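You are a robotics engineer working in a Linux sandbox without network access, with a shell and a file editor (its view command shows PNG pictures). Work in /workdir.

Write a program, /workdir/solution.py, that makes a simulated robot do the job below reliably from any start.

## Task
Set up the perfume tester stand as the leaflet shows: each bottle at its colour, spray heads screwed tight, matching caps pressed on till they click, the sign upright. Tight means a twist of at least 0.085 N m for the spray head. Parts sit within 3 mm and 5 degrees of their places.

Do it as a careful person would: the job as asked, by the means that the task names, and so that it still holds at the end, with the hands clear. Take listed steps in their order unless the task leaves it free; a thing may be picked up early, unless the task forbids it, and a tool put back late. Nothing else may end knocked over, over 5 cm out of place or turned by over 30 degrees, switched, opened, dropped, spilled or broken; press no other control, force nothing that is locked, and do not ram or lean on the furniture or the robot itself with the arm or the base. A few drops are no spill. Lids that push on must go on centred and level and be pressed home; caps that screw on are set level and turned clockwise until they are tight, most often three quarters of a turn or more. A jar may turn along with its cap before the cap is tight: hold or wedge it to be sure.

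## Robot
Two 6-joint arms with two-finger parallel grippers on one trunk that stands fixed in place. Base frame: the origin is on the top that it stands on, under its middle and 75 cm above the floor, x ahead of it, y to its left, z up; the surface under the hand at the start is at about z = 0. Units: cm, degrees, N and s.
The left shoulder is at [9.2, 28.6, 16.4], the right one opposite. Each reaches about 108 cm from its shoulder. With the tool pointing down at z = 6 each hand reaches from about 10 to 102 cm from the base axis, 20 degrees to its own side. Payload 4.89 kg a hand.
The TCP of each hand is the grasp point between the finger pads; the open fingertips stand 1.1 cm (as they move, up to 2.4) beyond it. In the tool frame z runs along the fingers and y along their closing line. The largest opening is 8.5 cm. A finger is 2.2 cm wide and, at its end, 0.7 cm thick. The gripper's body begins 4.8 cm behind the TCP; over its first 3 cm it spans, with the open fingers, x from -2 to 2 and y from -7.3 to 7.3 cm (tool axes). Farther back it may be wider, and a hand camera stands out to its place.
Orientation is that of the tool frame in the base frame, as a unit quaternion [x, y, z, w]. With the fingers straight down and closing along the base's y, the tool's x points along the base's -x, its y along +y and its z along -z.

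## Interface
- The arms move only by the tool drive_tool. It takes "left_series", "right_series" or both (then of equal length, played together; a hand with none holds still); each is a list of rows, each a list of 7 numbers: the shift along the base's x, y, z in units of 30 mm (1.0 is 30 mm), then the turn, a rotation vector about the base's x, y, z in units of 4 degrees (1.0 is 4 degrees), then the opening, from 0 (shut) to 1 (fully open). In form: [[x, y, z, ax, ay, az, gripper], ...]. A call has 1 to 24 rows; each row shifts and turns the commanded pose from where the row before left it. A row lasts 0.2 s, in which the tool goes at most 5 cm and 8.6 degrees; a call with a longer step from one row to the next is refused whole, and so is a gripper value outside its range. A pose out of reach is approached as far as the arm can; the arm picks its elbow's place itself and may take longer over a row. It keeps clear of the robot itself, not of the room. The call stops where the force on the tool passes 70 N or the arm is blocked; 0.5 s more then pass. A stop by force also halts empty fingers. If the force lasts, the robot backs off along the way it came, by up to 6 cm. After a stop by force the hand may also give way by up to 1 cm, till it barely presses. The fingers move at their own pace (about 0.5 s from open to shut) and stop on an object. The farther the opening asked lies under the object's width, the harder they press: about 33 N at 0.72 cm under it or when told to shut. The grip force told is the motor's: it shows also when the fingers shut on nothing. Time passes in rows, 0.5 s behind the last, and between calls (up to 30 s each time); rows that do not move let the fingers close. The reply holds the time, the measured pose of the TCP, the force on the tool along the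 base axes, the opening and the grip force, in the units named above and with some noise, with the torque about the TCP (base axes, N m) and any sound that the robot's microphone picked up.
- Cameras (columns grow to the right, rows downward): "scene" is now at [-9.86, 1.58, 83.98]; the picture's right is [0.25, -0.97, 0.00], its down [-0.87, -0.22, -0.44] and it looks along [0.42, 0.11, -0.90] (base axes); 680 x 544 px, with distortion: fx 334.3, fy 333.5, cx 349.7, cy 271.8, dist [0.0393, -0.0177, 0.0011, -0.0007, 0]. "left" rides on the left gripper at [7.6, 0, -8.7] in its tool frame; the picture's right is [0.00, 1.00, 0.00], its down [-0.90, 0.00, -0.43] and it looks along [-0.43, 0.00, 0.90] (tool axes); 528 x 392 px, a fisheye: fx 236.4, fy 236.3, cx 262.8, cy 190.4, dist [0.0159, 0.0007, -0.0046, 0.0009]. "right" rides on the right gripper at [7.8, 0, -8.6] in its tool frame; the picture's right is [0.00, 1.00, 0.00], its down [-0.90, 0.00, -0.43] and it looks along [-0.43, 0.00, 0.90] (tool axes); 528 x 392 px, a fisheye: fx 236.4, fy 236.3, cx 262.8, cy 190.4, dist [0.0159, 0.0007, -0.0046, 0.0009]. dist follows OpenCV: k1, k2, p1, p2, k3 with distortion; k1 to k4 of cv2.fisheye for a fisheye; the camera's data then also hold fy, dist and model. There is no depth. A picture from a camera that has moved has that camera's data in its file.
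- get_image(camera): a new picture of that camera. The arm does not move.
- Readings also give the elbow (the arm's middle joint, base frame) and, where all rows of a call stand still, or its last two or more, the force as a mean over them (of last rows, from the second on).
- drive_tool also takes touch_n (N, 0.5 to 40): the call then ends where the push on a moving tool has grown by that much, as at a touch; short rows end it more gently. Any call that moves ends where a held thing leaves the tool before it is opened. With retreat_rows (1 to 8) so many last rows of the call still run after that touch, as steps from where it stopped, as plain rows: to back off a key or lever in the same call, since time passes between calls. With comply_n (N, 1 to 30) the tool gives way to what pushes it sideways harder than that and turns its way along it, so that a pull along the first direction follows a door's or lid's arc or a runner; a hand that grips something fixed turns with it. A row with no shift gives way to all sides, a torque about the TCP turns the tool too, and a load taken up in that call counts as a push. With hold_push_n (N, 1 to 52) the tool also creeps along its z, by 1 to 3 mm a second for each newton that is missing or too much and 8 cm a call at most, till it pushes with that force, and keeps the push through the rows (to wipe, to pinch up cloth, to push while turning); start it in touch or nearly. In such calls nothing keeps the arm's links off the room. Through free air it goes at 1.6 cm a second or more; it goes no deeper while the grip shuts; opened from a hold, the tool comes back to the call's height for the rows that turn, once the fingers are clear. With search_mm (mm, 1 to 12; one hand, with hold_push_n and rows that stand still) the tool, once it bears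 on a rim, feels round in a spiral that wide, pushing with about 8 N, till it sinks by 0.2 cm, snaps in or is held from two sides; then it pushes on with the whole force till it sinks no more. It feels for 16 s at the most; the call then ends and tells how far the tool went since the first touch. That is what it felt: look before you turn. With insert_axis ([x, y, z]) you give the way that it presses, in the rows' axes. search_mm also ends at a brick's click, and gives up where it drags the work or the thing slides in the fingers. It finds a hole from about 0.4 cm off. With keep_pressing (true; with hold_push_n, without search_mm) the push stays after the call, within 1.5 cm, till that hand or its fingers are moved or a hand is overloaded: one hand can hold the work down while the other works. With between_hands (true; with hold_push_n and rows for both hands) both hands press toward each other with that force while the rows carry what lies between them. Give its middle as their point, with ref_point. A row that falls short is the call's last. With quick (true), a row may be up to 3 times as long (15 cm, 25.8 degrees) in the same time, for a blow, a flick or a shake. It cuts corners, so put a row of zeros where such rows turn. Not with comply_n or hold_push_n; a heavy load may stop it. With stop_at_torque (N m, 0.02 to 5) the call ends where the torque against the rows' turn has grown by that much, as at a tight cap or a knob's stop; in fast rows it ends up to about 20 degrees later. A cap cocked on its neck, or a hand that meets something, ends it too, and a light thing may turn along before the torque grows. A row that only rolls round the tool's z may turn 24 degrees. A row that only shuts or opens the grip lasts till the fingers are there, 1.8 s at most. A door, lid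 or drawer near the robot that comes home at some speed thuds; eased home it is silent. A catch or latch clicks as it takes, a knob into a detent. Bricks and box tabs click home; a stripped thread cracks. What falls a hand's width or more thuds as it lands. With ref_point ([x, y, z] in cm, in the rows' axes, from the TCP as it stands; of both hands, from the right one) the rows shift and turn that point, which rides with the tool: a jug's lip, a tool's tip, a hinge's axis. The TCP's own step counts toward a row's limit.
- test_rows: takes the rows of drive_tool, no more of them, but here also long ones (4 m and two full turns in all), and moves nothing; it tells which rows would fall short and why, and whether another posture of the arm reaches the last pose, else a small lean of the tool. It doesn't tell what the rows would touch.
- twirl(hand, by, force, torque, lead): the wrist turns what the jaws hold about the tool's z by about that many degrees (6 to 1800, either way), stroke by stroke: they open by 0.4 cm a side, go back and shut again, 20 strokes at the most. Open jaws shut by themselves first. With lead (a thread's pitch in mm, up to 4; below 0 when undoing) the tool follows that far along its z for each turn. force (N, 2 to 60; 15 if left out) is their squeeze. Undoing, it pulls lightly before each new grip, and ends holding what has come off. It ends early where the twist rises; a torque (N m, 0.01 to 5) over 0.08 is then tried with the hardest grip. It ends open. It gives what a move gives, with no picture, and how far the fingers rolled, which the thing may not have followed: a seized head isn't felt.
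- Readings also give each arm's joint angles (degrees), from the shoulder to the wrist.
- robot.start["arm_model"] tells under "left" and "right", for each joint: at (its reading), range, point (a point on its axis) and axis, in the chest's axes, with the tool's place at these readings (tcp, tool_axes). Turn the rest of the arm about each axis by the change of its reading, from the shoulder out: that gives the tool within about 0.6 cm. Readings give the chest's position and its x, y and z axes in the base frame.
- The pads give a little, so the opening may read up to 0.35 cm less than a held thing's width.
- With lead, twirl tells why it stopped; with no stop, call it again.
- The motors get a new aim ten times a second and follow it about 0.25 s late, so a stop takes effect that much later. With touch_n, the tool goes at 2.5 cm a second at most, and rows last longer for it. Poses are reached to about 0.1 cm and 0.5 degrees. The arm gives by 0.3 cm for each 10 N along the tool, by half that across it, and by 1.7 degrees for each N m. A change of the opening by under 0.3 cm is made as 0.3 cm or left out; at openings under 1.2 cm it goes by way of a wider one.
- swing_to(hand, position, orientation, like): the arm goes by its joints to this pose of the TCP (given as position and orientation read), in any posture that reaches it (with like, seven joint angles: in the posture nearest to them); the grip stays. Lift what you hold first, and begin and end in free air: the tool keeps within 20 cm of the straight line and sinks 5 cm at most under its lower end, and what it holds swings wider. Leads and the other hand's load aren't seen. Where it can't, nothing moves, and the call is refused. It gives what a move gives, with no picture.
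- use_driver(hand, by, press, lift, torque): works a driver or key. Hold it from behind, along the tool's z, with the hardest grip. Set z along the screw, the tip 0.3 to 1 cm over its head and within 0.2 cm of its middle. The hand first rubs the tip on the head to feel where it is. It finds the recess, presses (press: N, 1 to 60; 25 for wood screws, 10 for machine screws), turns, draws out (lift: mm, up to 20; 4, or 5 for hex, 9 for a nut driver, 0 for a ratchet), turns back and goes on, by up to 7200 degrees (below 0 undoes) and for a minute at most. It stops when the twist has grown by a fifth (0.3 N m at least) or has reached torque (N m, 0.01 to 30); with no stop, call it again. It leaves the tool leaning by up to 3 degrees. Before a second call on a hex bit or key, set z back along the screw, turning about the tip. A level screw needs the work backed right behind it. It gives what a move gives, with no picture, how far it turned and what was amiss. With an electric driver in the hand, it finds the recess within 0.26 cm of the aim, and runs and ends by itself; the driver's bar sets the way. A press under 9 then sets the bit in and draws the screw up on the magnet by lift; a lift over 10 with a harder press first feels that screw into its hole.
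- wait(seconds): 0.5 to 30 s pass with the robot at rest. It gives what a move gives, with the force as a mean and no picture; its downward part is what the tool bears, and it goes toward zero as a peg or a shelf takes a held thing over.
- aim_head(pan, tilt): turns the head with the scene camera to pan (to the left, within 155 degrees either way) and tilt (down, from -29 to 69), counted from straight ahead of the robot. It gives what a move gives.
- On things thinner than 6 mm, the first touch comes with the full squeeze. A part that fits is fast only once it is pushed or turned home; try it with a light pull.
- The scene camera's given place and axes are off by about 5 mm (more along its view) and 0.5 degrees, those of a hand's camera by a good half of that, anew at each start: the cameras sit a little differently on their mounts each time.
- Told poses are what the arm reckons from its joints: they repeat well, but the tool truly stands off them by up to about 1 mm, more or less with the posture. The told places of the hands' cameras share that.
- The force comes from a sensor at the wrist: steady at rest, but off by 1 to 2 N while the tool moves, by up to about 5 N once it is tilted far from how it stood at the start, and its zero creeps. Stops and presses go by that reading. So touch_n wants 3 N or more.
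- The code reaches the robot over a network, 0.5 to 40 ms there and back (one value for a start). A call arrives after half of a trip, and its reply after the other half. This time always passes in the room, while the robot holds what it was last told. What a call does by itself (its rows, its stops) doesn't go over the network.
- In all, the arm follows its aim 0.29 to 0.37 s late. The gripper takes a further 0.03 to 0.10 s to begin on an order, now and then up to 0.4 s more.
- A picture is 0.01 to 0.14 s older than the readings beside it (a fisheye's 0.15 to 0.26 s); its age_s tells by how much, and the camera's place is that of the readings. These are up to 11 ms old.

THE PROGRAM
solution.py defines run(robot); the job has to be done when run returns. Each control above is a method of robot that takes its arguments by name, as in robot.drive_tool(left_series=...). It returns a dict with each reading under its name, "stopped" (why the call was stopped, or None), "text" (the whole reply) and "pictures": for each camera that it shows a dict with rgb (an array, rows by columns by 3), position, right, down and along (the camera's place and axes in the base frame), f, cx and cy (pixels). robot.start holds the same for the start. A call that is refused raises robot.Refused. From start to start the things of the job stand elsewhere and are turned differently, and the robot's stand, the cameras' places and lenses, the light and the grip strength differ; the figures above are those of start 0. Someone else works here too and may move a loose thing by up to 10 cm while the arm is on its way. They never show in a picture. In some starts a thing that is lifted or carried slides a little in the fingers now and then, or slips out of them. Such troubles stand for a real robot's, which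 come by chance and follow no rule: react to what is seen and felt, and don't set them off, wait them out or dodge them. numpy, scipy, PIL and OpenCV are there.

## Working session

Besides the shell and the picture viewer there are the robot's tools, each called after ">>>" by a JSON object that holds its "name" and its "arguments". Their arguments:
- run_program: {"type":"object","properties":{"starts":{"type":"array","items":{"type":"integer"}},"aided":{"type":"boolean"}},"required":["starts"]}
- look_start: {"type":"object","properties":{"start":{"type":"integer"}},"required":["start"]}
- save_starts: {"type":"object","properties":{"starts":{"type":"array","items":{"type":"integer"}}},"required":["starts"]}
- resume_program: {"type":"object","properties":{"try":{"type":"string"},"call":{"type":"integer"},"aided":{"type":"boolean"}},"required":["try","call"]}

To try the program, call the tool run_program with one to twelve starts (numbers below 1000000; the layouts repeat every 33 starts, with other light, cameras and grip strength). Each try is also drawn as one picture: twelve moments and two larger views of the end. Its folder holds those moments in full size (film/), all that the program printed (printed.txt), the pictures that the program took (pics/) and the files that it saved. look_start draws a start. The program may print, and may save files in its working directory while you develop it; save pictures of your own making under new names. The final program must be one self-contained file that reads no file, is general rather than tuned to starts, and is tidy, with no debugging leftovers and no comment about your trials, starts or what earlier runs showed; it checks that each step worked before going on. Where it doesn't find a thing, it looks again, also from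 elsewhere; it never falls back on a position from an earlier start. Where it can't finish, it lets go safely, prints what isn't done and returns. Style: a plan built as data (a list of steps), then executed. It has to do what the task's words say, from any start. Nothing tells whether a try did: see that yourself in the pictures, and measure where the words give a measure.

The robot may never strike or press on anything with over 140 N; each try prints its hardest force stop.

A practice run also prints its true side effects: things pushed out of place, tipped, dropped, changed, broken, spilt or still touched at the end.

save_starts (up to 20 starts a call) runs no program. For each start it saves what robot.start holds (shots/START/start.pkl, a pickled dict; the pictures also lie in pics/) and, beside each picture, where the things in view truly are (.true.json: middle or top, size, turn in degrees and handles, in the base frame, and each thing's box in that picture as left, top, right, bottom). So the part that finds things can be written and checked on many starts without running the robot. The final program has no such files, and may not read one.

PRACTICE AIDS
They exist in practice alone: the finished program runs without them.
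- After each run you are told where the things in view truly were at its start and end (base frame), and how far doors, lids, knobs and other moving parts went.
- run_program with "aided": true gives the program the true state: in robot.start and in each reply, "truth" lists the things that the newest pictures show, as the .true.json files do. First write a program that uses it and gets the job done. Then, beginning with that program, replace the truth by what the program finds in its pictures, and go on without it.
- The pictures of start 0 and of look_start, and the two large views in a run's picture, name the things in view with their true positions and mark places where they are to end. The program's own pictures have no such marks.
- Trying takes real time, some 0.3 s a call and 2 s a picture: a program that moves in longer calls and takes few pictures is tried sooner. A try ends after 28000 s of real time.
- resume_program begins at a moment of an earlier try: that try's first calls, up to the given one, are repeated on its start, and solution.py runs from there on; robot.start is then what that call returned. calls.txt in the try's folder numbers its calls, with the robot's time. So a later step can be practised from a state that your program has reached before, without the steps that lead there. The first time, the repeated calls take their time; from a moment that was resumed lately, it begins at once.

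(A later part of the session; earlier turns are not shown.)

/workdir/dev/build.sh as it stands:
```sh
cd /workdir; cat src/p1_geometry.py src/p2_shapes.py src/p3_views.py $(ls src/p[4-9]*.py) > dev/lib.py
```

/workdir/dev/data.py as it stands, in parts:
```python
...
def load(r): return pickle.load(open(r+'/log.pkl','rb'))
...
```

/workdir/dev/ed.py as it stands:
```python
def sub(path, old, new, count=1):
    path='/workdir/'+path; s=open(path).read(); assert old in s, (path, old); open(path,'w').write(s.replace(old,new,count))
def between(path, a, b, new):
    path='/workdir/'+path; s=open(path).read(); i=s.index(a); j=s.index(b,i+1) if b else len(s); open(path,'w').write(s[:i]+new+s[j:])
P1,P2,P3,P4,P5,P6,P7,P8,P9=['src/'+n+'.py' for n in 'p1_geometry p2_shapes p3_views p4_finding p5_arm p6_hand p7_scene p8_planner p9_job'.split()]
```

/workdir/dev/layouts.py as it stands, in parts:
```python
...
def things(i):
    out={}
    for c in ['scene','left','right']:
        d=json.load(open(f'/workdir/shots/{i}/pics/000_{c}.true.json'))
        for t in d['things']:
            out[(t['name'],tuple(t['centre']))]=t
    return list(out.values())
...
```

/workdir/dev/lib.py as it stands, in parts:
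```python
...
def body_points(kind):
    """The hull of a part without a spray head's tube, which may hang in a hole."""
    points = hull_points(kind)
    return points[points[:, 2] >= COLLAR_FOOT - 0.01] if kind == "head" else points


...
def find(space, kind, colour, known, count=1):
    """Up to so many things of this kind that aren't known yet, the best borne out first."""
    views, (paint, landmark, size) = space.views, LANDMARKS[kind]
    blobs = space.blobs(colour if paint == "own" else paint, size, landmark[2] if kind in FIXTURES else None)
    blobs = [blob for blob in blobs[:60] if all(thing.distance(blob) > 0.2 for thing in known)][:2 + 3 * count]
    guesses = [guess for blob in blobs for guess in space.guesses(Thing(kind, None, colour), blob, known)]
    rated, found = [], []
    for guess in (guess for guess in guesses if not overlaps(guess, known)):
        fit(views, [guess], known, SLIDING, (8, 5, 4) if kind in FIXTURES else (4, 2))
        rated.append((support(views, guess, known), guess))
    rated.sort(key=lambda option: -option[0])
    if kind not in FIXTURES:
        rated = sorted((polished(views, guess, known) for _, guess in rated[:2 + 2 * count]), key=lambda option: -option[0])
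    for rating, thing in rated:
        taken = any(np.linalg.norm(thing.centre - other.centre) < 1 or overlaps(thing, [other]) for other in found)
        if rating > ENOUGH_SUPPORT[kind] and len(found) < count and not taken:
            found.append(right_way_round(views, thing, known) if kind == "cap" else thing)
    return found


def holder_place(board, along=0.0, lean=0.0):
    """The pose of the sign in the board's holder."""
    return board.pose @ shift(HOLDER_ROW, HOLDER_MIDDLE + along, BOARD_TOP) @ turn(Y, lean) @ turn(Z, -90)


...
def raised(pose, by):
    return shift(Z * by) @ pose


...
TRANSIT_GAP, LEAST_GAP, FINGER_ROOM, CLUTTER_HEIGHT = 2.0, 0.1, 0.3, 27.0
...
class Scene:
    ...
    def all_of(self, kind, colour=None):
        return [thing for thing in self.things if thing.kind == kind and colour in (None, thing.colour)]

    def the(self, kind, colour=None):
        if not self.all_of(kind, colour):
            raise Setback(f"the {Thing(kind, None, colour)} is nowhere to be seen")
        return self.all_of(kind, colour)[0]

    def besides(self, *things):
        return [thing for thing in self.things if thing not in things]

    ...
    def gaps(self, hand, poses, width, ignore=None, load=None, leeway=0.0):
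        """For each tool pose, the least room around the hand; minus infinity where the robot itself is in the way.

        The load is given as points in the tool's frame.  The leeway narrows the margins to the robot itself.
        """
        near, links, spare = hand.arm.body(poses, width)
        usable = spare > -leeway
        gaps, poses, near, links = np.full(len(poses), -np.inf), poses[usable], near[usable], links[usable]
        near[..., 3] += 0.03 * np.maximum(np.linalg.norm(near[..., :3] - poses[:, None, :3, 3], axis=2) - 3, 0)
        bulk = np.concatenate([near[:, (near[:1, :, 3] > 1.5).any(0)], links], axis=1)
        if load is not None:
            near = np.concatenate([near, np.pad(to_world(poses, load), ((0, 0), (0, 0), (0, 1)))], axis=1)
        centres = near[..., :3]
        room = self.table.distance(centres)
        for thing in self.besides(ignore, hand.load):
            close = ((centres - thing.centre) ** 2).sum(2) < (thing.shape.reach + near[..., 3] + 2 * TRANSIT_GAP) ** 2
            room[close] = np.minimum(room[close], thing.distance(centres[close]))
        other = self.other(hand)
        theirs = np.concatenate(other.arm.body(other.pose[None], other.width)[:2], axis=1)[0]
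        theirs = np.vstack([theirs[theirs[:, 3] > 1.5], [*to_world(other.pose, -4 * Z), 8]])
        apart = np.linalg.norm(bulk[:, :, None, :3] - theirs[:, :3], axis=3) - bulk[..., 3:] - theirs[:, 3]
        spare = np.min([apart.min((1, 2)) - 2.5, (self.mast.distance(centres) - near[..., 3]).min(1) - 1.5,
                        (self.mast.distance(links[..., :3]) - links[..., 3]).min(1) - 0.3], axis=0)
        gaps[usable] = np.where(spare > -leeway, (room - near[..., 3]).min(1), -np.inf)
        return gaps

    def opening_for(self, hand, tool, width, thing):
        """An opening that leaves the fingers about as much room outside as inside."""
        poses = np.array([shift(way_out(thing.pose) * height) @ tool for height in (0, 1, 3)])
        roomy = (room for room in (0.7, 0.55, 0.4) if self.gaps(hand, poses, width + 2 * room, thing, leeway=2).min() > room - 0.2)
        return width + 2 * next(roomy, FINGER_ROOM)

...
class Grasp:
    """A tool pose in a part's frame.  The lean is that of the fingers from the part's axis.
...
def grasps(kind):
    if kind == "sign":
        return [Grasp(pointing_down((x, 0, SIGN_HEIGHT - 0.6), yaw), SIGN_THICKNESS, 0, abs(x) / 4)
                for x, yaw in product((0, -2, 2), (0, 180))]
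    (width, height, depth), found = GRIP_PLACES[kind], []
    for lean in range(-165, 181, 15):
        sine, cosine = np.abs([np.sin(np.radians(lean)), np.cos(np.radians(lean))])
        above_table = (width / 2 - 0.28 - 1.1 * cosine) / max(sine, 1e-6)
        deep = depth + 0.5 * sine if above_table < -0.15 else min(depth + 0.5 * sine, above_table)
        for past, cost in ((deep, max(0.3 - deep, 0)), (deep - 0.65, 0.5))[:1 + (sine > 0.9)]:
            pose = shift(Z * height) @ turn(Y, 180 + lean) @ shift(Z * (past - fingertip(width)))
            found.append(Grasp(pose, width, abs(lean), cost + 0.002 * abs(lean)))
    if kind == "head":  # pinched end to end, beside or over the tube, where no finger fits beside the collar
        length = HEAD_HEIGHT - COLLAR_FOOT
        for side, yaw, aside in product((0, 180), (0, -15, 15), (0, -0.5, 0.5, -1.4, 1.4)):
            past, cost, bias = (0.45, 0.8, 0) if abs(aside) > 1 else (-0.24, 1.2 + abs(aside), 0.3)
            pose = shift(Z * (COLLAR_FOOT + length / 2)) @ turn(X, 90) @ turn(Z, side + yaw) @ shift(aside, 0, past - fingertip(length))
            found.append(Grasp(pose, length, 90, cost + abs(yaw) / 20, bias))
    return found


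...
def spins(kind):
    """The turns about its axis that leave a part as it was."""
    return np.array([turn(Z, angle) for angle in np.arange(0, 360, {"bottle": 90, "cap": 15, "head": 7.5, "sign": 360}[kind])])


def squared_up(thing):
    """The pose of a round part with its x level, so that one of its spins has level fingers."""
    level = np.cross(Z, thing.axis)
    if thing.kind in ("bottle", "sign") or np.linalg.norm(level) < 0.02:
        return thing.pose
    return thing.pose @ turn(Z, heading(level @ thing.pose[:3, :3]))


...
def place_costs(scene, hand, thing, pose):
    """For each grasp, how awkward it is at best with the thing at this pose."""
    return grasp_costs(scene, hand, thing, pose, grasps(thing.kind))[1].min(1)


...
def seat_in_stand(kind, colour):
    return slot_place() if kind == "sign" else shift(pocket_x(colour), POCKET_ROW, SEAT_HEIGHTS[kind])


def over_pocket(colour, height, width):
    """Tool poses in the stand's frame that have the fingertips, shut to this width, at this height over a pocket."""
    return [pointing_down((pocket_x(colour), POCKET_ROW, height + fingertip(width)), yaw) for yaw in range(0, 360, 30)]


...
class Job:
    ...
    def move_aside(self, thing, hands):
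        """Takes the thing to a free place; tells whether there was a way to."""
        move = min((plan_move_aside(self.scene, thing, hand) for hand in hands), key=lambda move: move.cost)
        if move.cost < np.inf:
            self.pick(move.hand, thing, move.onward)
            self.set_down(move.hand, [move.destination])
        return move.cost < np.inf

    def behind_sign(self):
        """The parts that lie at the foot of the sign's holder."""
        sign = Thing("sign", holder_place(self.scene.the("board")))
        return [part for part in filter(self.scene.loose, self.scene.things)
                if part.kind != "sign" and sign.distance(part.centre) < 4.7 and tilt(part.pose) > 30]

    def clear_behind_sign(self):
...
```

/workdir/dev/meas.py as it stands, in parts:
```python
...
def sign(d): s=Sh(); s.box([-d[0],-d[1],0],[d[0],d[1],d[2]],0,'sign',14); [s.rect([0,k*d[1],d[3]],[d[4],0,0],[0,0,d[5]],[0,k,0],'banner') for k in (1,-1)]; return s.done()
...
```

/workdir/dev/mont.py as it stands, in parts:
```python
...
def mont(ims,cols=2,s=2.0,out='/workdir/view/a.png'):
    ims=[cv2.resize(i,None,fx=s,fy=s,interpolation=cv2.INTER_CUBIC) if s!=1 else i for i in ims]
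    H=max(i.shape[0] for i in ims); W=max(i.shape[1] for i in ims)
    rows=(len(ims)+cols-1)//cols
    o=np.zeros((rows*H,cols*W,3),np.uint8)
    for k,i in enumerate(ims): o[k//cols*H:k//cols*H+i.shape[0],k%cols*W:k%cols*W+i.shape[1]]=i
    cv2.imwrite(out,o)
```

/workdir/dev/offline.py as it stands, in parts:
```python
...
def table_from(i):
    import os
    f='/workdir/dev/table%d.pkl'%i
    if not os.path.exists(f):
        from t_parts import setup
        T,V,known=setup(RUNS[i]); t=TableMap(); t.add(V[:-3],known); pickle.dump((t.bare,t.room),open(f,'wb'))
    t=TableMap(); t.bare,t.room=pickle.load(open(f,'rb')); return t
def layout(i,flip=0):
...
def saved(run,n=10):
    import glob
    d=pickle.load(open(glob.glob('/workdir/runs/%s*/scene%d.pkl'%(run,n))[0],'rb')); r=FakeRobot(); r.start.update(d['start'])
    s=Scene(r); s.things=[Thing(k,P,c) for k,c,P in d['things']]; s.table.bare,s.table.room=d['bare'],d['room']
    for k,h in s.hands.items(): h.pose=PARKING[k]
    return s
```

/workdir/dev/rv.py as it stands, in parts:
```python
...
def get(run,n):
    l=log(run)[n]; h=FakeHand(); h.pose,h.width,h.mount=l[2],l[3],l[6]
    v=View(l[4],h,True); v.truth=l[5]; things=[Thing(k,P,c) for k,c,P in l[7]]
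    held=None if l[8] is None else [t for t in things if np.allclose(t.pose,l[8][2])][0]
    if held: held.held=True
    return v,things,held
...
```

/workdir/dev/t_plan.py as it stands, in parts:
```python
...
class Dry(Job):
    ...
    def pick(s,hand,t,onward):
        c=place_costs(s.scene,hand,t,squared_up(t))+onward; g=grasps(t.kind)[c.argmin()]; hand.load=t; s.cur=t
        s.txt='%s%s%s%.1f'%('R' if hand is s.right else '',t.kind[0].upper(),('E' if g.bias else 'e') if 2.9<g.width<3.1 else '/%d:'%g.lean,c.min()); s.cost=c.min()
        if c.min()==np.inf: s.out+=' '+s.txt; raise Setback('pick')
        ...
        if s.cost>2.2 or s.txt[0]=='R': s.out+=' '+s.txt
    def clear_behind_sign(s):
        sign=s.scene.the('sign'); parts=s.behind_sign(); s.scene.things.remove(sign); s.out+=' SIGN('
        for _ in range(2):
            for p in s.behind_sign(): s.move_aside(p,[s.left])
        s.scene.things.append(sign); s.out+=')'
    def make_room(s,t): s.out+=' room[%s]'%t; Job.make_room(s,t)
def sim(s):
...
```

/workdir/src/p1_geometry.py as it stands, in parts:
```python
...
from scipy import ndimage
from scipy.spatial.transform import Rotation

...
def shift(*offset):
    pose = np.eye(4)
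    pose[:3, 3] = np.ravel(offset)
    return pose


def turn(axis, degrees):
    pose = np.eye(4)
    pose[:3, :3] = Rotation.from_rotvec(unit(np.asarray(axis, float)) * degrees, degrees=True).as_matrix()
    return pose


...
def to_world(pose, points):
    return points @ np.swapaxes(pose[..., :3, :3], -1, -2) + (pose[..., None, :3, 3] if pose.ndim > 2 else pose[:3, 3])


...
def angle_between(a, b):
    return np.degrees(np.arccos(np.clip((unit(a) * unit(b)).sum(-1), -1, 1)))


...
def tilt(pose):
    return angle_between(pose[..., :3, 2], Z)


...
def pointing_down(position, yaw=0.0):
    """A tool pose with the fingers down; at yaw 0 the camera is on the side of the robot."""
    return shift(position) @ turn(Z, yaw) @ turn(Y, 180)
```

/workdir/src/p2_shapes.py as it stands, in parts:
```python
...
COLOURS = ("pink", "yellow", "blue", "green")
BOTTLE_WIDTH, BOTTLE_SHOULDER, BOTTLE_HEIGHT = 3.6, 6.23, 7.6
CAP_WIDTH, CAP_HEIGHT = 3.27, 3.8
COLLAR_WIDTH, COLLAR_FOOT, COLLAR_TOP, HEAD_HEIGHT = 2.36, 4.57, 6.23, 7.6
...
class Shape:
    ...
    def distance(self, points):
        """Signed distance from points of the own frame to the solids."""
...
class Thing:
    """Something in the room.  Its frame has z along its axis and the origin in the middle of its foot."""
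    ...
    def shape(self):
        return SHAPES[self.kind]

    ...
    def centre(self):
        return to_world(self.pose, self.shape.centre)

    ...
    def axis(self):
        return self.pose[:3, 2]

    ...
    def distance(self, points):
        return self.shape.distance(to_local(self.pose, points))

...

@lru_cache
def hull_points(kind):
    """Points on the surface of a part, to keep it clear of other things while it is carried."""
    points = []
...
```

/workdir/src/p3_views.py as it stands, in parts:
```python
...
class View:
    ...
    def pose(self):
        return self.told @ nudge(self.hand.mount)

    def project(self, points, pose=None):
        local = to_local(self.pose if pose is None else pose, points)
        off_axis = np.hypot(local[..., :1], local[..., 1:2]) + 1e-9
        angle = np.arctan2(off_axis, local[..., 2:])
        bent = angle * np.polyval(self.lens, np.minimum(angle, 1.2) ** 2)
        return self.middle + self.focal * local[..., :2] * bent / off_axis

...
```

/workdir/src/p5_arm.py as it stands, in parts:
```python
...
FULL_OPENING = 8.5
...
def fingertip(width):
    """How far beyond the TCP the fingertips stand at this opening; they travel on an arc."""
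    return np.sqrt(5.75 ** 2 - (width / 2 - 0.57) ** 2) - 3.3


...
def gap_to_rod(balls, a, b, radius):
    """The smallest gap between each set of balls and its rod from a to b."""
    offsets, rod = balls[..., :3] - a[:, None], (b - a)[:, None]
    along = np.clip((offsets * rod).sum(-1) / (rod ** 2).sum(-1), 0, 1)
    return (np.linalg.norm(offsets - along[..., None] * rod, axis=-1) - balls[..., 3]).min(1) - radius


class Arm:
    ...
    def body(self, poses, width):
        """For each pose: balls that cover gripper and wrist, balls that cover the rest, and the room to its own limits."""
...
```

```bash
cd /workdir/dev; cat ed.py; python - <<'EOF'
from ed import *
between(P8,'''    if kind == "head":  # pinched''','''    return found
''','''    if kind == "head":  # beside or over the tube
        for yaw, aside in product((0, -15, 15), (0, -0.5, 0.5, -1.4, 1.4)):
            past, cost, bias = (0.45, 0.8, 0) if abs(aside) > 1 else (-0.24, 1.2 + abs(aside), 0.3)
            found += end_pinches(COLLAR_FOOT, HEAD_HEIGHT, past, cost + abs(yaw) / 20, yaw=yaw, aside=aside, bias=bias)
    elif kind == "cap":
        found += end_pinches(0, CAP_HEIGHT, 0.85, 1.5)
    else:
        for roll in range(-30, 46, 15):
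            found += end_pinches(0, BOTTLE_HEIGHT, 0.9, 2.5, roll=roll)
''')
sub(P8,'''@lru_cache
def grasps(kind):
''','''def end_pinches(low, high, past, cost, roll=0, yaw=0, aside=0.0, bias=0.0):
    """The two grasps that close along a part's axis on what lies between two heights, for where no other fits."""
    middle, length = shift(Z * (low + high) / 2) @ turn(Z, roll) @ turn(X, 90), high - low
    return [Grasp(middle @ turn(Z, side + yaw) @ shift(aside, 0, past - fingertip(length)), length, 90, cost, bias) for side in (0, 180)]


@lru_cache
def grasps(kind):
''')
sub(P7,"return width + 2 * next(roomy, FINGER_ROOM)","return min(width + 2 * next(roomy, FINGER_ROOM), FULL_OPENING)")
EOF
sed -n 28,58p ../src/p8*; sh build.sh; sed -i "s/('E' if g.bias else 'e') if 2.9<g.width<3.1 else/('E' if g.bias else 'e') if abs(g.width-GRIP_PLACES.get(t.kind,[0.5])[0])>0.1 else/" t_plan.py; python t_plan.py 017_start2
```

```text
def sub(path, old, new, count=1):
    path='/workdir/'+path; s=open(path).read(); assert old in s, (path, old); open(path,'w').write(s.replace(old,new,count))
def between(path, a, b, new):
    path='/workdir/'+path; s=open(path).read(); i=s.index(a); j=s.index(b,i+1) if b else len(s); open(path,'w').write(s[:i]+new+s[j:])
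P1,P2,P3,P4,P5,P6,P7,P8,P9=['src/'+n+'.py' for n in 'p1_geometry p2_shapes p3_views p4_finding p5_arm p6_hand p7_scene p8_planner p9_job'.split()]

@lru_cache
def grasps(kind):
    if kind == "sign":
        return [Grasp(pointing_down((x, 0, SIGN_HEIGHT - 0.6), yaw), SIGN_THICKNESS, 0, abs(x) / 4)
                for x, yaw in product((0, -2, 2), (0, 180))]
    (width, height, depth), found = GRIP_PLACES[kind], []
    for lean in range(-165, 181, 15):
        sine, cosine = np.abs([np.sin(np.radians(lean)), np.cos(np.radians(lean))])
        above_table = (width / 2 - 0.28 - 1.1 * cosine) / max(sine, 1e-6)
        deep = depth + 0.5 * sine if above_table < -0.15 else min(depth + 0.5 * sine, above_table)
        for past, cost in ((deep, max(0.3 - deep, 0)), (deep - 0.65, 0.5))[:1 + (sine > 0.9)]:
            pose = shift(Z * height) @ turn(Y, 180 + lean) @ shift(Z * (past - fingertip(width)))
            found.append(Grasp(pose, width, abs(lean), cost + 0.002 * abs(lean)))
    if kind == "head":  # beside or over the tube
        for yaw, aside in product((0, -15, 15), (0, -0.5, 0.5, -1.4, 1.4)):
            past, cost, bias = (0.45, 0.8, 0) if abs(aside) > 1 else (-0.24, 1.2 + abs(aside), 0.3)
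            found += end_pinches(COLLAR_FOOT, HEAD_HEIGHT, past, cost + abs(yaw) / 20, yaw=yaw, aside=aside, bias=bias)
    elif kind == "cap":
        found += end_pinches(0, CAP_HEIGHT, 0.85, 1.5)
    else:
        for roll in range(-30, 46, 15):
            found += end_pinches(0, BOTTLE_HEIGHT, 0.9, 2.5, roll=roll)
    return found


@lru_cache
def spins(kind):
    """The turns about its axis that leave a part as it was."""
    return np.array([turn(Z, angle) for angle in np.arange(0, 360, {"bottle": 90, "cap": 15, "head": 7.5, "sign": 360}[kind])])

017_start2  Be6.7>90 B/45:2.9>0 room[green bottle] He1.5>90 room[green bottle] C/15:0.3>0 room[green bottle] H/0:0.1>0 room[green bottle] H/0:0.1>0 room[green bottle] H/0:0.1>0 room[green bottle] H/0:0.1>0 room[green bottle] H/0:0.1>0 room[green bottle] H/0:0.1>0 FAIL seat the green bottle: the green bottle isn't in its place 267s
```

```bash
cd /workdir/dev; cat > tmp.py <<'EOF'
from offline import *
s=saved('017_start2')
b=s.the('bottle','green'); h=s.hands['left']
print(b.pose.round(2))
G=grasps('bottle')
c=place_costs(s,h,b,b.pose); print([(G[k].lean,round(c[k],1)) for k in np.argsort(c)[:4]])
seat=s.the('stand').pose@seat_in_stand('bottle','green')
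c=place_costs(s,h,b,seat); print([(G[k].lean,round(c[k],1)) for k in np.argsort(c)[:4]])
for g in G:
  if g.lean<=30:
    for sp in spins('bottle'):
        T=b.pose@sp@g.pose
        Ts=np.array([raised(T,r) for r in (0,0.7,2,4,7,11,15)])
        near,links,spare=h.arm.body(Ts,4.2)
        near[..., 3] += 0.03 * np.maximum(np.linalg.norm(near[..., :3] - Ts[:, None, :3, 3], axis=2) - 3, 0)
        d={str(t)+str(t.centre.round()):(t.distance(near[...,:3])-near[...,3]).min() for t in s.besides(b)}
        k=min(d,key=d.get)
        print(g.lean,T[:3,0].round(1),spare.min().round(1),k,round(d[k],2),s.gaps(h,Ts,4.2,b).round(1))
EOF
python tmp.py
```

```text
[[-0.58 -0.82 -0.   30.88]
 [ 0.82 -0.58 -0.   31.06]
 [ 0.   -0.    1.    0.8 ]
 [ 0.    0.    0.    1.  ]]
[(165, np.float64(inf)), (150, np.float64(inf)), (135, np.float64(inf)), (120, np.float64(inf))]
[(0, np.float64(0.0)), (15, np.float64(0.1)), (15, np.float64(0.1)), (30, np.float64(0.2))]
30 [ 0.5 -0.7 -0.5] 5.9 board[30. 24.  3.] -0.52 [-0.5 -0.2  0.1  0.6  2.3  4.6  7.3]
30 [ 0.7  0.5 -0.5] 3.7 sign[41. 31.  8.] -1.18 [-1.2 -1.2 -1.  -0.9  0.7  4.4 11.3]
30 [-0.5  0.7 -0.5] -4.7 board[30. 24.  3.] -0.42 [-inf -inf -inf -inf -inf -inf -inf]
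30 [-0.7 -0.5 -0.5] -2.6 board[30. 24.  3.] -0.28 [-inf -inf -inf -inf  5.6  6.1 10.7]
15 [ 0.6 -0.8 -0.3] 6.3 board[30. 24.  3.] -0.53 [-0.5 -0.3  0.8  2.   3.3  5.5  7.3]
15 [ 0.8  0.6 -0.3] 6.6 sign[41. 31.  8.] -1.71 [-1.7 -1.7 -1.6  0.4  3.4  5.9 13.8]
15 [-0.6  0.8 -0.3] -0.4 board[30. 24.  3.] -0.53 [-inf -0.1  1.   2.9  4.6  5.9 12.5]
15 [-0.8 -0.6 -0.3] 0.6 board[30. 24.  3.] -0.15 [-0.2  0.   1.2  3.1  5.8  6.2 12.9]
0 [ 0.6 -0.8 -0. ] 4.7 board[30. 24.  3.] -0.43 [-0.4 -0.1  1.2  3.2  4.1  5.9  7.3]
0 [0.8 0.6 0. ] 4.7 board[30. 24.  3.] -0.0 [-0.  -0.   1.2  3.2  5.   6.4 14.2]
0 [-0.6  0.8  0. ] 4.7 board[30. 24.  3.] -0.43 [-0.4 -0.1  1.2  3.2  4.1  5.9  7.3]
0 [-0.8 -0.6 -0. ] 4.7 board[30. 24.  3.] -0.0 [-0.  -0.   1.2  3.2  5.   6.4 14.2]
15 [ 0.6 -0.8  0.3] -0.4 board[30. 24.  3.] -0.53 [-inf -0.1  1.   2.9  4.6  5.9 12.5]
15 [0.8 0.6 0.3] 0.6 board[30. 24.  3.] -0.15 [-0.2  0.   1.2  3.1  5.8  6.2 12.9]
15 [-0.6  0.8  0.3] 6.1 board[30. 24.  3.] -0.53 [-0.5 -0.3  0.8  2.   3.3  5.5  7.3]
15 [-0.8 -0.6  0.3] 6.5 board[30. 24.  3.] 0.07 [ 0.1  0.2  0.8  2.4  3.9  5.9 13.8]
30 [ 0.5 -0.7  0.5] -4.7 board[30. 24.  3.] -0.42 [-inf -inf -inf -inf -inf -inf -inf]
30 [0.7 0.5 0.5] -2.6 board[30. 24.  3.] -0.28 [-inf -inf -inf -inf  5.6  6.1 10.7]
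30 [-0.5  0.7  0.5] 4.6 board[30. 24.  3.] -0.52 [-0.5 -0.2  0.1  0.6  2.3  4.6  7.3]
30 [-0.7 -0.5  0.5] 7.2 sign[41. 31.  8.] -1.38 [-1.3 -1.4 -1.1 -0.4  2.3  5.  13.5]
```

```bash
cd /workdir/dev; python - <<'EOF'
from ed import *
sub(P8,'''    else:
        for roll in range(-30, 46, 15):
''','''    else:
        found += [Grasp(pointing_down((aside, 0, height - depth + fingertip(width))), width, 0, 0.6) for aside in (-0.8, 0.8)]
        for roll in range(-30, 46, 15):
''')
sub(P7,'''        apart = np.linalg.norm(bulk[:, :, None, :3] - theirs[:, :3], axis=3) - bulk[..., 3:] - theirs[:, 3]
        spare = np.min([apart.min((1, 2)) - 2.5, ''','''        apart = (cdist(bulk[..., :3].reshape(-1, 3), theirs[:, :3]) - theirs[:, 3]).min(1).reshape(bulk.shape[:2]) - bulk[..., 3]
        spare = np.min([apart.min(1) - 2.5, ''')
sub(P1,"from scipy.spatial.transform","from scipy.spatial.distance import cdist\nfrom scipy.spatial.transform")
EOF
sh build.sh; OMP_NUM_THREADS=1 python -m cProfile -s tottime t_plan.py 017_start2 | head -24 | cut -c1-150
```

```text
017_start2  Be6.7>90 B/45:2.9>0 H/90:4.0>90 H/60:2.6 He4.4>90 H/60:2.6 He4.4>90 H/60:2.6 Ce5.7>90 C/60:2.9>0 114s
         23495212 function calls (23479978 primitive calls) in 114.743 seconds

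   Ordered by: internal time

   ncalls  tottime  percall  cumtime  percall filename:lineno(function)
   951511   37.115    0.000   37.115    0.000 {method 'reduce' of 'numpy.ufunc' objects}
     9228   26.155    0.003  112.208    0.012 lib.py:1072(gaps)
   148149    6.373    0.000   12.240    0.000 lib.py:153(distance)
     9228    5.623    0.001    5.623    0.001 {built-in method scipy.spatial._distance_pybind.cdist_euclidean}
    73824    5.259    0.000   11.879    0.000 lib.py:748(gap_to_rod)
    18456    3.486    0.000   28.005    0.002 lib.py:792(body)
     9228    2.698    0.000    2.698    0.000 {built-in method scipy.ndimage._nd_image.geometric_transform}
   148173    2.506    0.000    2.506    0.000 lib.py:61(to_local)
    18456    1.921    0.000    5.941    0.000 lib.py:769(solve)
   157327    1.837    0.000    2.149    0.000 lib.py:57(to_world)
   147648    1.793    0.000    3.984    0.000 lib.py:742(balls_along)
   877422    1.684    0.000    2.607    0.000 numeric.py:1420(normalize_axis_tuple)
     9228    1.596    0.000    5.018    0.001 lib.py:1018(distance)
   870673    1.562    0.000    1.562    0.000 lib.py:159(<genexpr>)
   147764    1.212    0.000    1.751    0.000 function_base.py:26(linspace)
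   438675    1.191    0.000    4.333    0.000 numeric.py:1482(moveaxis)
   122145    1.072    0.000    5.479    0.000 _linalg.py:2623(norm)
    55469    0.900    0.000    2.608    0.000 numeric.py:1556(cross)
```

```bash
cd /workdir/dev; python - <<'EOF'
from ed import *
sub(P7,'''            close = ((centres - thing.centre) ** 2).sum(2) < (thing.shape.reach + near[..., 3] + 2 * TRANSIT_GAP) ** 2
            room[close]''','''            close = cdist([thing.centre], centres.reshape(-1, 3)).reshape(room.shape) < thing.shape.reach + reach
            room[close]''')
sub(P7,'''        centres = near[..., :3]
''','''        centres, reach = near[..., :3].copy(), near[..., 3] + 2 * TRANSIT_GAP
''')
sub(P5,'''    offsets, rod = balls[..., :3] - a[:, None], (b - a)[:, None]
    along = np.clip((offsets * rod).sum(-1) / (rod ** 2).sum(-1), 0, 1)
    return (np.linalg.norm(offsets - along[..., None] * rod, axis=-1) - balls[..., 3]).min(1) - radius
''','''    offsets, rod = balls[..., :3] - a[:, None], b - a
    along = np.clip(offsets @ (rod / (rod ** 2).sum(1, keepdims=True))[..., None], 0, 1)
    offsets -= along * rod[:, None]
    return (np.sqrt(np.einsum("...i,...i", offsets, offsets)) - balls[..., 3]).min(1) - radius
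''')
EOF
sh build.sh; export OMP_NUM_THREADS=1; (python t_plan.py $(for i in $(seq 0 2 32); do echo $i,0; done) > plan_a.txt 2>&1 &) ; timeout 570 python t_plan.py $(for i in $(seq 1 2 31); do echo $i,0; done) > plan_b.txt 2>&1; cat plan_a.txt plan_b.txt
```

```text
0,0  H/60:2.5 He4.4>90 H/60:2.6 29s
2,0  Be6.7>90 B/45:2.9>0 B/0:2.3 H/90:4.0>90 H/60:2.6 He4.4>90 H/60:2.6 He4.4>90 H/60:2.6 C/45:2.9>0 61s
4,0  H/90:4.1>90 H/60:2.6 He4.5>90 H/60:2.6 He4.9>90 H/45:2.6 49s
6,0  H/60:2.5 He5.3>90 H/60:2.6 29s
8,0  B/60:2.9>0 H/90:4.0>90 H/60:2.6 He4.4>90 H/60:2.6 36s
10,0  B/60:4.2>0 H/105:4.3>90 H/60:2.6 He4.5>90 H/60:2.6 HE8.0>90 H/60:2.6 C/90:5.0>90 C/45:2.9>0 68s
12,0  He4.4>90 H/60:2.6 He4.8>90 H/60:2.6 Ce5.9>90 C/60:2.9>0 42s
14,0  H/90:4.0>90 H/60:2.6 He5.6>90 H/60:2.6 room[spray head] SIGN( HE2.2>90) H/90:4.0>90 H/60:2.6 C/60:2.9>0 58s
16,0  He6.1>90 H/60:2.6 room[spray head] SIGN( HE2.1>90) H/90:4.0>90 H/60:2.6 61s
18,0  B/45:2.9>0 H/90:4.6>90 H/60:2.6 He5.2>90 H/60:2.6 room[spray head] SIGN( HE1.9>90) H/60:2.6 57s
20,0  B/135:6.0>90 B/45:2.9>0 H/75:4.3>90 H/60:2.6 He5.5>90 H/60:2.6 room[spray head] SIGN( He1.9>90) H/90:4.0>90 H/60:2.6 62s
1,0  B/105:4.8>90 B/45:2.9>0 He4.4>90 H/60:2.6 C/90:4.1>90 C/60:2.9>0 25s
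3,0  He4.6>90 H/60:2.6 He4.8>90 H/60:2.6 HE6.8>90 H/45:2.6 62s
5,0  H/60:2.5 He4.4>90 H/60:2.6 C/60:2.9>0 26s
7,0  B/105:4.6>90 B/45:2.9>0 H/90:4.0>90 H/60:2.6 He4.4>90 H/60:2.6 37s
9,0  He4.4>90 H/60:2.6 room[spray head] SIGN( HE2.0>90 HE2.0>90) H/60:2.6 H/90:4.0>90 H/60:2.6 57s
11,0  H/90:4.4>90 H/60:2.6 room[spray head] SIGN( HE2.7>90) H/60:2.6 room[spray head] FAIL seat the green spray head: there is no room to grasp the spray head 35s
13,0  B/90:4.6>90 B/30:2.9>0 He4.4>90 H/60:2.6 He4.8>90 H/60:2.6 C/90:4.9>90 C/30:2.9>0 46s
15,0  He4.4>90 H/60:2.6 He5.0>90 H/60:2.6 H/105:5.6>90 H/60:2.6 48s
17,0  B/135:5.2>90 B/60:2.9>0 H/75:4.2>90 H/60:2.6 H/0:2.3 He4.4>90 H/45:2.6 Ce5.9>90 C/60:2.9>0 48s
19,0  B/60:3.2>0 H/90:4.0>90 H/60:2.6 H/90:4.9>90 H/60:2.6 He5.8>90 H/60:2.6 53s
21,0  H/105:4.3>90 H/60:2.6 He4.4>90 H/60:2.6 He4.5>90 H/60:2.6 room[spray head] SIGN( HE2.9>90) H/90:4.0>90 H/60:2.6 77s
```

```bash
cd /workdir/dev; pgrep -af t_plan | cut -c1-60; tail -n +12 plan_a.txt; tail -n +12 plan_b.txt; python - <<'EOF'
import layouts
for t in layouts.things(11):
    if 'head' in t['name'] or 'sign' in t['name']: print(t['name'],t['centre'],t['tilt'],t.get('turn'),t.get('size'))
EOF
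```

```text
22,0  He4.7>90 H/60:2.6 HE7.3>90 H/60:2.6 57s
24,0  He4.6>90 H/60:2.6 He5.5>90 H/60:2.6 twirl0 C/90:4.1>90 C/60:2.9>0 45s
26,0  H/90:4.0>90 H/60:2.6 He4.5>90 H/60:2.6 He4.8>90 H/60:2.6 46s
28,0  H/105:4.3>90 H/60:2.6 He4.4>90 H/60:2.6 H/75:5.1>90 H/60:2.6 Ce5.8>90 C/60:2.9>0 55s
30,0  He4.4>90 H/60:2.6 He4.5>90 H/60:2.6 37s
32,0  He4.4>90 H/60:2.6 H/75:5.4>90 H/60:2.6 room[spray head] FAIL seat the green spray head: there is no room to grasp the spray head 34s
scent sign [40.5, 31.0, 8.3] 4 None [12.0, 0.5, 15.0]
spray head [34.8, 34.8, 5.0] 0 None [2.4, 2.4, 7.6]
spray head [37.5, 28.0, 2.0] 89 None [2.4, 2.4, 7.6]
spray head [37.6, 20.9, 2.0] 89 None [2.4, 2.4, 7.6]
spray head [37.6, 6.4, 1.1] 84 None [2.4, 2.4, 7.6]
```

```bash
cd /workdir/dev; export OMP_NUM_THREADS=1; cat > tmp.py <<'EOF'
from offline import *
for i in range(33):
  for f in (0,1):
    s=layout(i,f); s.table=table_from(4); sign=s.the('sign'); vs=Thing('sign',holder_place(s.the('board')))
    # only fixtures, sign and heads remain
    s.things=[t for t in s.things if t.kind not in ('bottle',)]
    for t in s.all_of('head'):
        d=vs.distance(to_world(t.pose,body_points('head'))).min()
        if d<9 and tilt(t.pose)>30:
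            keep=s.things; s.things=[o for o in keep if o.kind!='head' or o is t]
            a=min(place_costs(s,h,t,squared_up(t)).min() for h in s.hands.values())
            s.things.remove(sign); b=place_costs(s,s.hands['left'],t,squared_up(t)).min(); s.things=keep
            if a>1.5: print(i,f,to_world(t.pose,Z*6).round(1),t.axis.round(2),'d%.1f c%.1f'%(d,vs.distance(t.centre)),'with %.1f without %.1f'%(a,b))
EOF
python tmp.py; python - <<'EOF'
import layouts
for t in layouts.things(24): print(t['name'],t['centre'],t['tilt'])
EOF
```

```text
4 1 [37.2 23.3  2. ] [-0.34  0.94  0.02] d2.7 c4.7 with inf without 1.1
9 0 [37.7 33.7  2. ] [-0.03 -1.    0.02] d1.8 c2.9 with inf without 0.5
9 0 [38.3 27.6  2. ] [-0.09  1.    0.02] d1.1 c2.3 with inf without 0.8
9 1 [37.9 38.1  2. ] [0.03 1.   0.02] d1.7 c2.9 with inf without 0.4
9 1 [38.7 23.2  2. ] [ 0.09 -1.    0.02] d1.0 c2.3 with inf without 0.4
10 0 [37.5 21.5  2. ] [0.16 0.99 0.02] d3.1 c6.7 with 2.0 without 0.8
11 0 [37.3 30.2  2. ] [-0.09  1.    0.02] d2.1 c3.3 with inf without 1.0
11 0 [38.4 22.9  2. ] [0.37 0.93 0.02] d1.4 c5.2 with inf without 1.1
11 1 [37.7 25.8  2. ] [ 0.09 -1.    0.02] d1.9 c3.3 with inf without 0.5
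11 1 [36.8 18.9  2. ] [-0.37 -0.93  0.02] d5.8 c5.2 with inf without 0.7
14 0 [37.4 34.7  2. ] [ 0.02 -1.    0.02] d2.1 c3.3 with inf without 0.5
14 1 [37.4 39.1  2. ] [-0.02  1.    0.02] d2.3 c3.3 with 1.7 without 0.4
15 1 [36.8 22.   2. ] [-0.09  1.    0.02] d3.7 c6.4 with inf without 0.4
16 0 [37.4 36.6  2. ] [-0.03  1.    0.02] d2.1 c3.2 with inf without 0.4
16 1 [37.6 32.2  2. ] [ 0.03 -1.    0.02] d2.0 c3.2 with inf without 0.5
16 1 [38.9 24.1  2. ] [0.31 0.95 0.02] d0.7 c3.9 with inf without 0.6
17 1 [37.1 38.4  1.2] [ 0.51 -0.86  0.02] d2.2 c5.8 with inf without 0.6
18 0 [37.7 30.4  2. ] [ 0.   -1.    0.02] d1.9 c3.0 with inf without 0.4
18 1 [37.7 34.8  2. ] [0.   1.   0.02] d1.9 c3.0 with inf without 0.4
18 1 [37.4 22.6  2. ] [0.02 1.   0.02] d2.7 c5.7 with 1.5 without 0.5
20 0 [36.9 38.3  2. ] [0.24 0.97 0.02] d2.9 c4.3 with inf without 1.1
20 1 [35.9 34.1  2. ] [-0.24 -0.97  0.02] d3.4 c4.3 with inf without inf
20 1 [36.4 24.3  2. ] [-0.21  0.98  0.02] d3.2 c4.8 with inf without 1.0
21 0 [37.5 28.5  2. ] [-0.26 -0.97  0.02] d1.7 c2.7 with inf without 0.4
21 1 [38.7 32.7  2. ] [0.26 0.97 0.02] d0.9 c2.7 with inf without 0.4
25 1 [38.  25.4  2. ] [-0.09  1.    0.02] d1.5 c3.1 with inf without 0.4
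27 0 [37.9 36.2  2. ] [-0.03  1.    0.02] d1.6 c2.7 with inf without 0.4
27 1 [38.1 31.8  2. ] [ 0.03 -1.    0.02] d1.5 c2.7 with inf without 0.4
31 0 [37.5 23.4  2. ] [-0.19 -0.98  0.02] d1.9 c2.9 with inf without 0.7
31 1 [38.3 27.8  2. ] [0.19 0.98 0.02] d1.2 c2.9 with inf without 0.7
32 0 [38.5 23.2  2. ] [0.33 0.95 0.02] d1.2 c4.9 with inf without 0.7
32 1 [37.9 36.   1.4] [ 0.11 -0.81 -0.57] d1.7 c3.2 with inf without inf
32 1 [37.1 19.   2. ] [-0.33 -0.95  0.02] d5.4 c4.9 with 1.6 without 0.1
tester stand [24.8, -11.4, 1.8] 0
pink rose tester [25.0, 21.2, 4.6] 0
yellow lemon tester [28.0, 34.8, 4.6] 0
blue ocean tester [28.0, 13.2, 4.6] 0
green mint tester [28.0, 27.6, 4.6] 0
scent sign [40.5, 31.0, 8.3] 4
spray head [34.8, 34.8, 5.0] 0
pink tester cap [21.3, 27.6, 2.7] 0
spray head [34.8, 27.6, 5.0] 0
yellow tester cap [19.0, 6.1, 1.6] 90
spray head [38.9, 17.5, 2.0] 89
blue tester cap [21.3, 34.8, 2.7] 0
spray head [36.1, 6.1, 1.2] 89
green tester cap [18.7, 18.4, 2.7] 0Traceback (most recent call last):
  File "<stdin>", line 2, in <module>
KeyError: 'tilt'
```

```bash
cd /workdir/dev; export OMP_NUM_THREADS=1; python - <<'EOF'
from ed import *
between(P9,'''        sign = Thing("sign", holder_place(self.scene.the("board")))
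''','''
    def clear_behind_sign''','''        sign = Thing("sign", holder_place(self.scene.the("board")))
        return [part for part in filter(self.scene.loose, self.scene.things) if part.kind != "sign" and tilt(part.pose) > 30
                and sign.distance(to_world(part.pose, body_points(part.kind))).min() < 6]
''')
sub(P9,'''        for _ in range(2):
            for part in self.behind_sign():
                self.move_aside(part, [self.left])
''','''        parts = self.behind_sign()
        for _ in range(2):
            parts = [part for part in parts if not self.move_aside(part, [self.left])]
''')
sub('dev/t_plan.py','''        for _ in range(2):
            for p in s.behind_sign(): s.move_aside(p,[s.left])
''','''        for _ in range(2): parts=[p for p in parts if not s.move_aside(p,[s.left])]
''')
EOF
sh build.sh; cat > tmp.py <<'EOF'
from offline import *
for i in range(33):
  s=layout(i,0); s.table=table_from(4); st=s.the('stand'); h=s.hands['left']; s.things=[st,s.the('board')]
  o=[]
  for c in COLOURS:
    T=np.array([st.pose@t for t in over_pocket(c,8.37,2.36)]); g=s.gaps(h,T,3.6); o.append((g>0.1).sum())
    if (g>0.1).sum()<8:
        near,links,spare=h.arm.body(T,3.6)
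        print(i,c,T[0,:3,3].round(1),g.round(1),'spare',spare.round(1),'mastl',(s.mast.distance(links[...,:3])-links[...,3]).min(1).round(1)[0],'mastn',(s.mast.distance(near[...,:3])-near[...,3]).min(1).round(1))
EOF
python tmp.py; python t_plan.py 11,0 32,0
```

```text
23 pink [ 13.6 -10.   10.8] [-inf -inf -inf -inf -inf -inf -inf -inf -inf -inf -inf -inf] spare [ 6.8  6.8  6.8  6.8 -2.4  6.8  6.8  6.8  6.8  6.8  6.8  6.8] mastl 11.7 mastn [-0.8 -0.8 -0.8 -0.8 -0.8 -0.8 -0.8 -0.8 -0.8 -0.8 -0.8 -0.8]
24 green [16.6 -6.3 10.8] [-inf -inf -inf -inf -inf -inf -inf -inf -inf -inf -inf -inf] spare [ 6.8  6.8  6.8  6.8  6.8  6.8  6.8  6.8  6.8  6.8  6.8 -1.1] mastl 14.8 mastn [1.7 1.7 1.7 1.7 1.7 1.7 1.6 1.7 1.7 1.7 1.7 1.7]
11,0  H/90:4.4>90 H/60:2.6 room[spray head] SIGN( HE2.7>90 HE3.5>90) H/60:2.6 H/60:2.6 57s
32,0  He4.4>90 H/60:2.6 H/75:5.4>90 H/60:2.6 room[spray head] SIGN( HE3.1>90) H/90:4.0>90 H/60:2.6 67s
```

```bash
cd /workdir/dev; cat rv.py; cat > tmp.py <<'EOF'
from rv import *
import pickle,glob
res=[]
for run in ('017_start0','017_start4','017_start1'):
    st,log=pickle.load(open(glob.glob('/workdir/runs/%s*/log.pkl'%run)[0],'rb'))
    for n,e in enumerate(log):
        p=e[4]; eye=np.array(p['position']); al=np.array(p['along'])
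        a=angle_between(np.array([0,0,15.])-eye,al)
        res.append((a,run,n,eye.round()))
res.sort(key=lambda r:r[0])
for r in res[:10]: print(r)
EOF
python tmp.py
```

```text
import sys,glob; sys.path.insert(0,'/workdir/dev')
from data import *; from mont import *; from lib import *
np.set_printoptions(linewidth=200,suppress=True,precision=2)
_C={}
def log(run):
    if run not in _C: _C[run]=load(glob.glob('/workdir/runs/%s*'%run)[0])[1]
    return _C[run]
def get(run,n):
    l=log(run)[n]; h=FakeHand(); h.pose,h.width,h.mount=l[2],l[3],l[6]
    v=View(l[4],h,True); v.truth=l[5]; things=[Thing(k,P,c) for k,c,P in l[7]]
    held=None if l[8] is None else [t for t in things if np.allclose(t.pose,l[8][2])][0]
    if held: held.held=True
    return v,things,held
def crop(v,show,others,centre,half=65,s=3,mask=True):
    im=draw(v,show,s,others)
    if mask:
        cs,_=cv2.findContours(cv2.resize(v.clear.astype(np.uint8),None,fx=s,fy=s,interpolation=0),cv2.RETR_LIST,cv2.CHAIN_APPROX_NONE); cv2.drawContours(im,cs,-1,(0,160,0),1)
    x,y=(v.project(centre[None])[0]*s).astype(int); im=cv2.copyMakeBorder(im,half*s,half*s,half*s,half*s,cv2.BORDER_CONSTANT)
    return im[y:y+2*half*s,x:x+2*half*s]
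def nearest(things,kind,p): return min((t for t in things if t.kind==kind),key=lambda t:np.linalg.norm(t.centre-p))
if __name__=='__main__':
    ims=[]
    for a in sys.argv[2:]:
        n,_,k=a.partition(':'); v,T,held=get(sys.argv[1],int(n)); t=held if not k else nearest(T,k,to_world(v.hand.pose,Z*8))
        ims.append(crop(v,[t],T,to_world(t.pose,Z*5) if t.kind=='head' else t.centre))
    mont(ims,3,1)
(np.float64(38.192865330053266), '017_start1', 40, array([ 31., -21.,  28.]))
(np.float64(44.74194228647422), '017_start4', 53, array([37., -9., 30.]))
(np.float64(44.74560112733602), '017_start4', 50, array([38., -9., 30.]))
(np.float64(44.819737441112736), '017_start4', 52, array([37., -9., 30.]))
(np.float64(44.87603186235515), '017_start4', 51, array([37., -9., 30.]))
(np.float64(46.39533377120675), '017_start4', 49, array([37., -9., 28.]))
(np.float64(55.487271874365554), '017_start1', 12, array([29., 56., 14.]))
(np.float64(57.584879678250296), '017_start4', 7, array([31., -8., 26.]))
(np.float64(57.693325565841114), '017_start1', 7, array([32., -8., 26.]))
(np.float64(57.773680389190446), '017_start1', 32, array([36.,  8., 41.]))
```

View /workdir/start0/pics/000_scene.png

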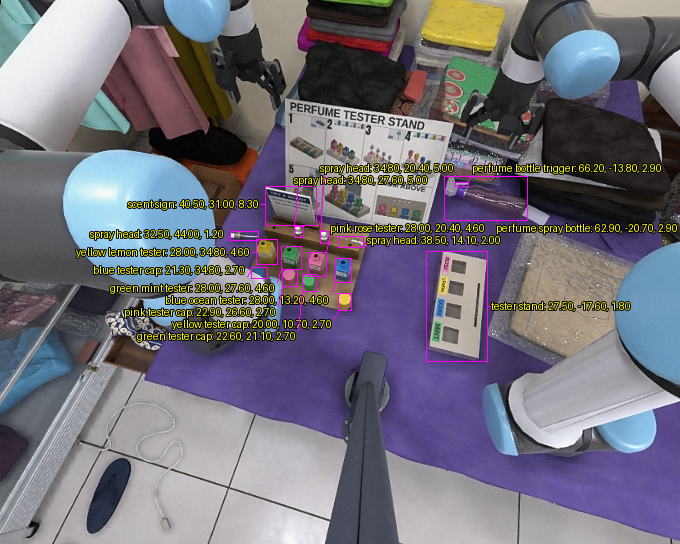

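```bash
cd /workdir/dev; cat > tmp.py <<'EOF'
from rv import *
ims=[]
for run,n in (('017_start1',40),('017_start4',53)):
    v,T,_=get(run,n); s=2
    im=cv2.resize((v.rgb[...,::-1]*255).astype(np.uint8),None,fx=s,fy=s,interpolation=cv2.INTER_CUBIC)
    for z in (0,5,10,15,20,25,30,35,40):
        for r,c in ((3,(0,255,0)),):
            P=v.project(np.array([(r*np.cos(a),r*np.sin(a),z) for a in np.linspace(0,6.3,24)]))*s
            cv2.polylines(im,[P.astype(np.int32)],False,c,1); cv2.putText(im,str(z),tuple(P[6].astype(int).tolist()),0,0.45,(0,255,255),1)
    ims.append(im[:500])
mont(ims,1,1)
EOF
python tmp.py
```

```text
(no output)
```

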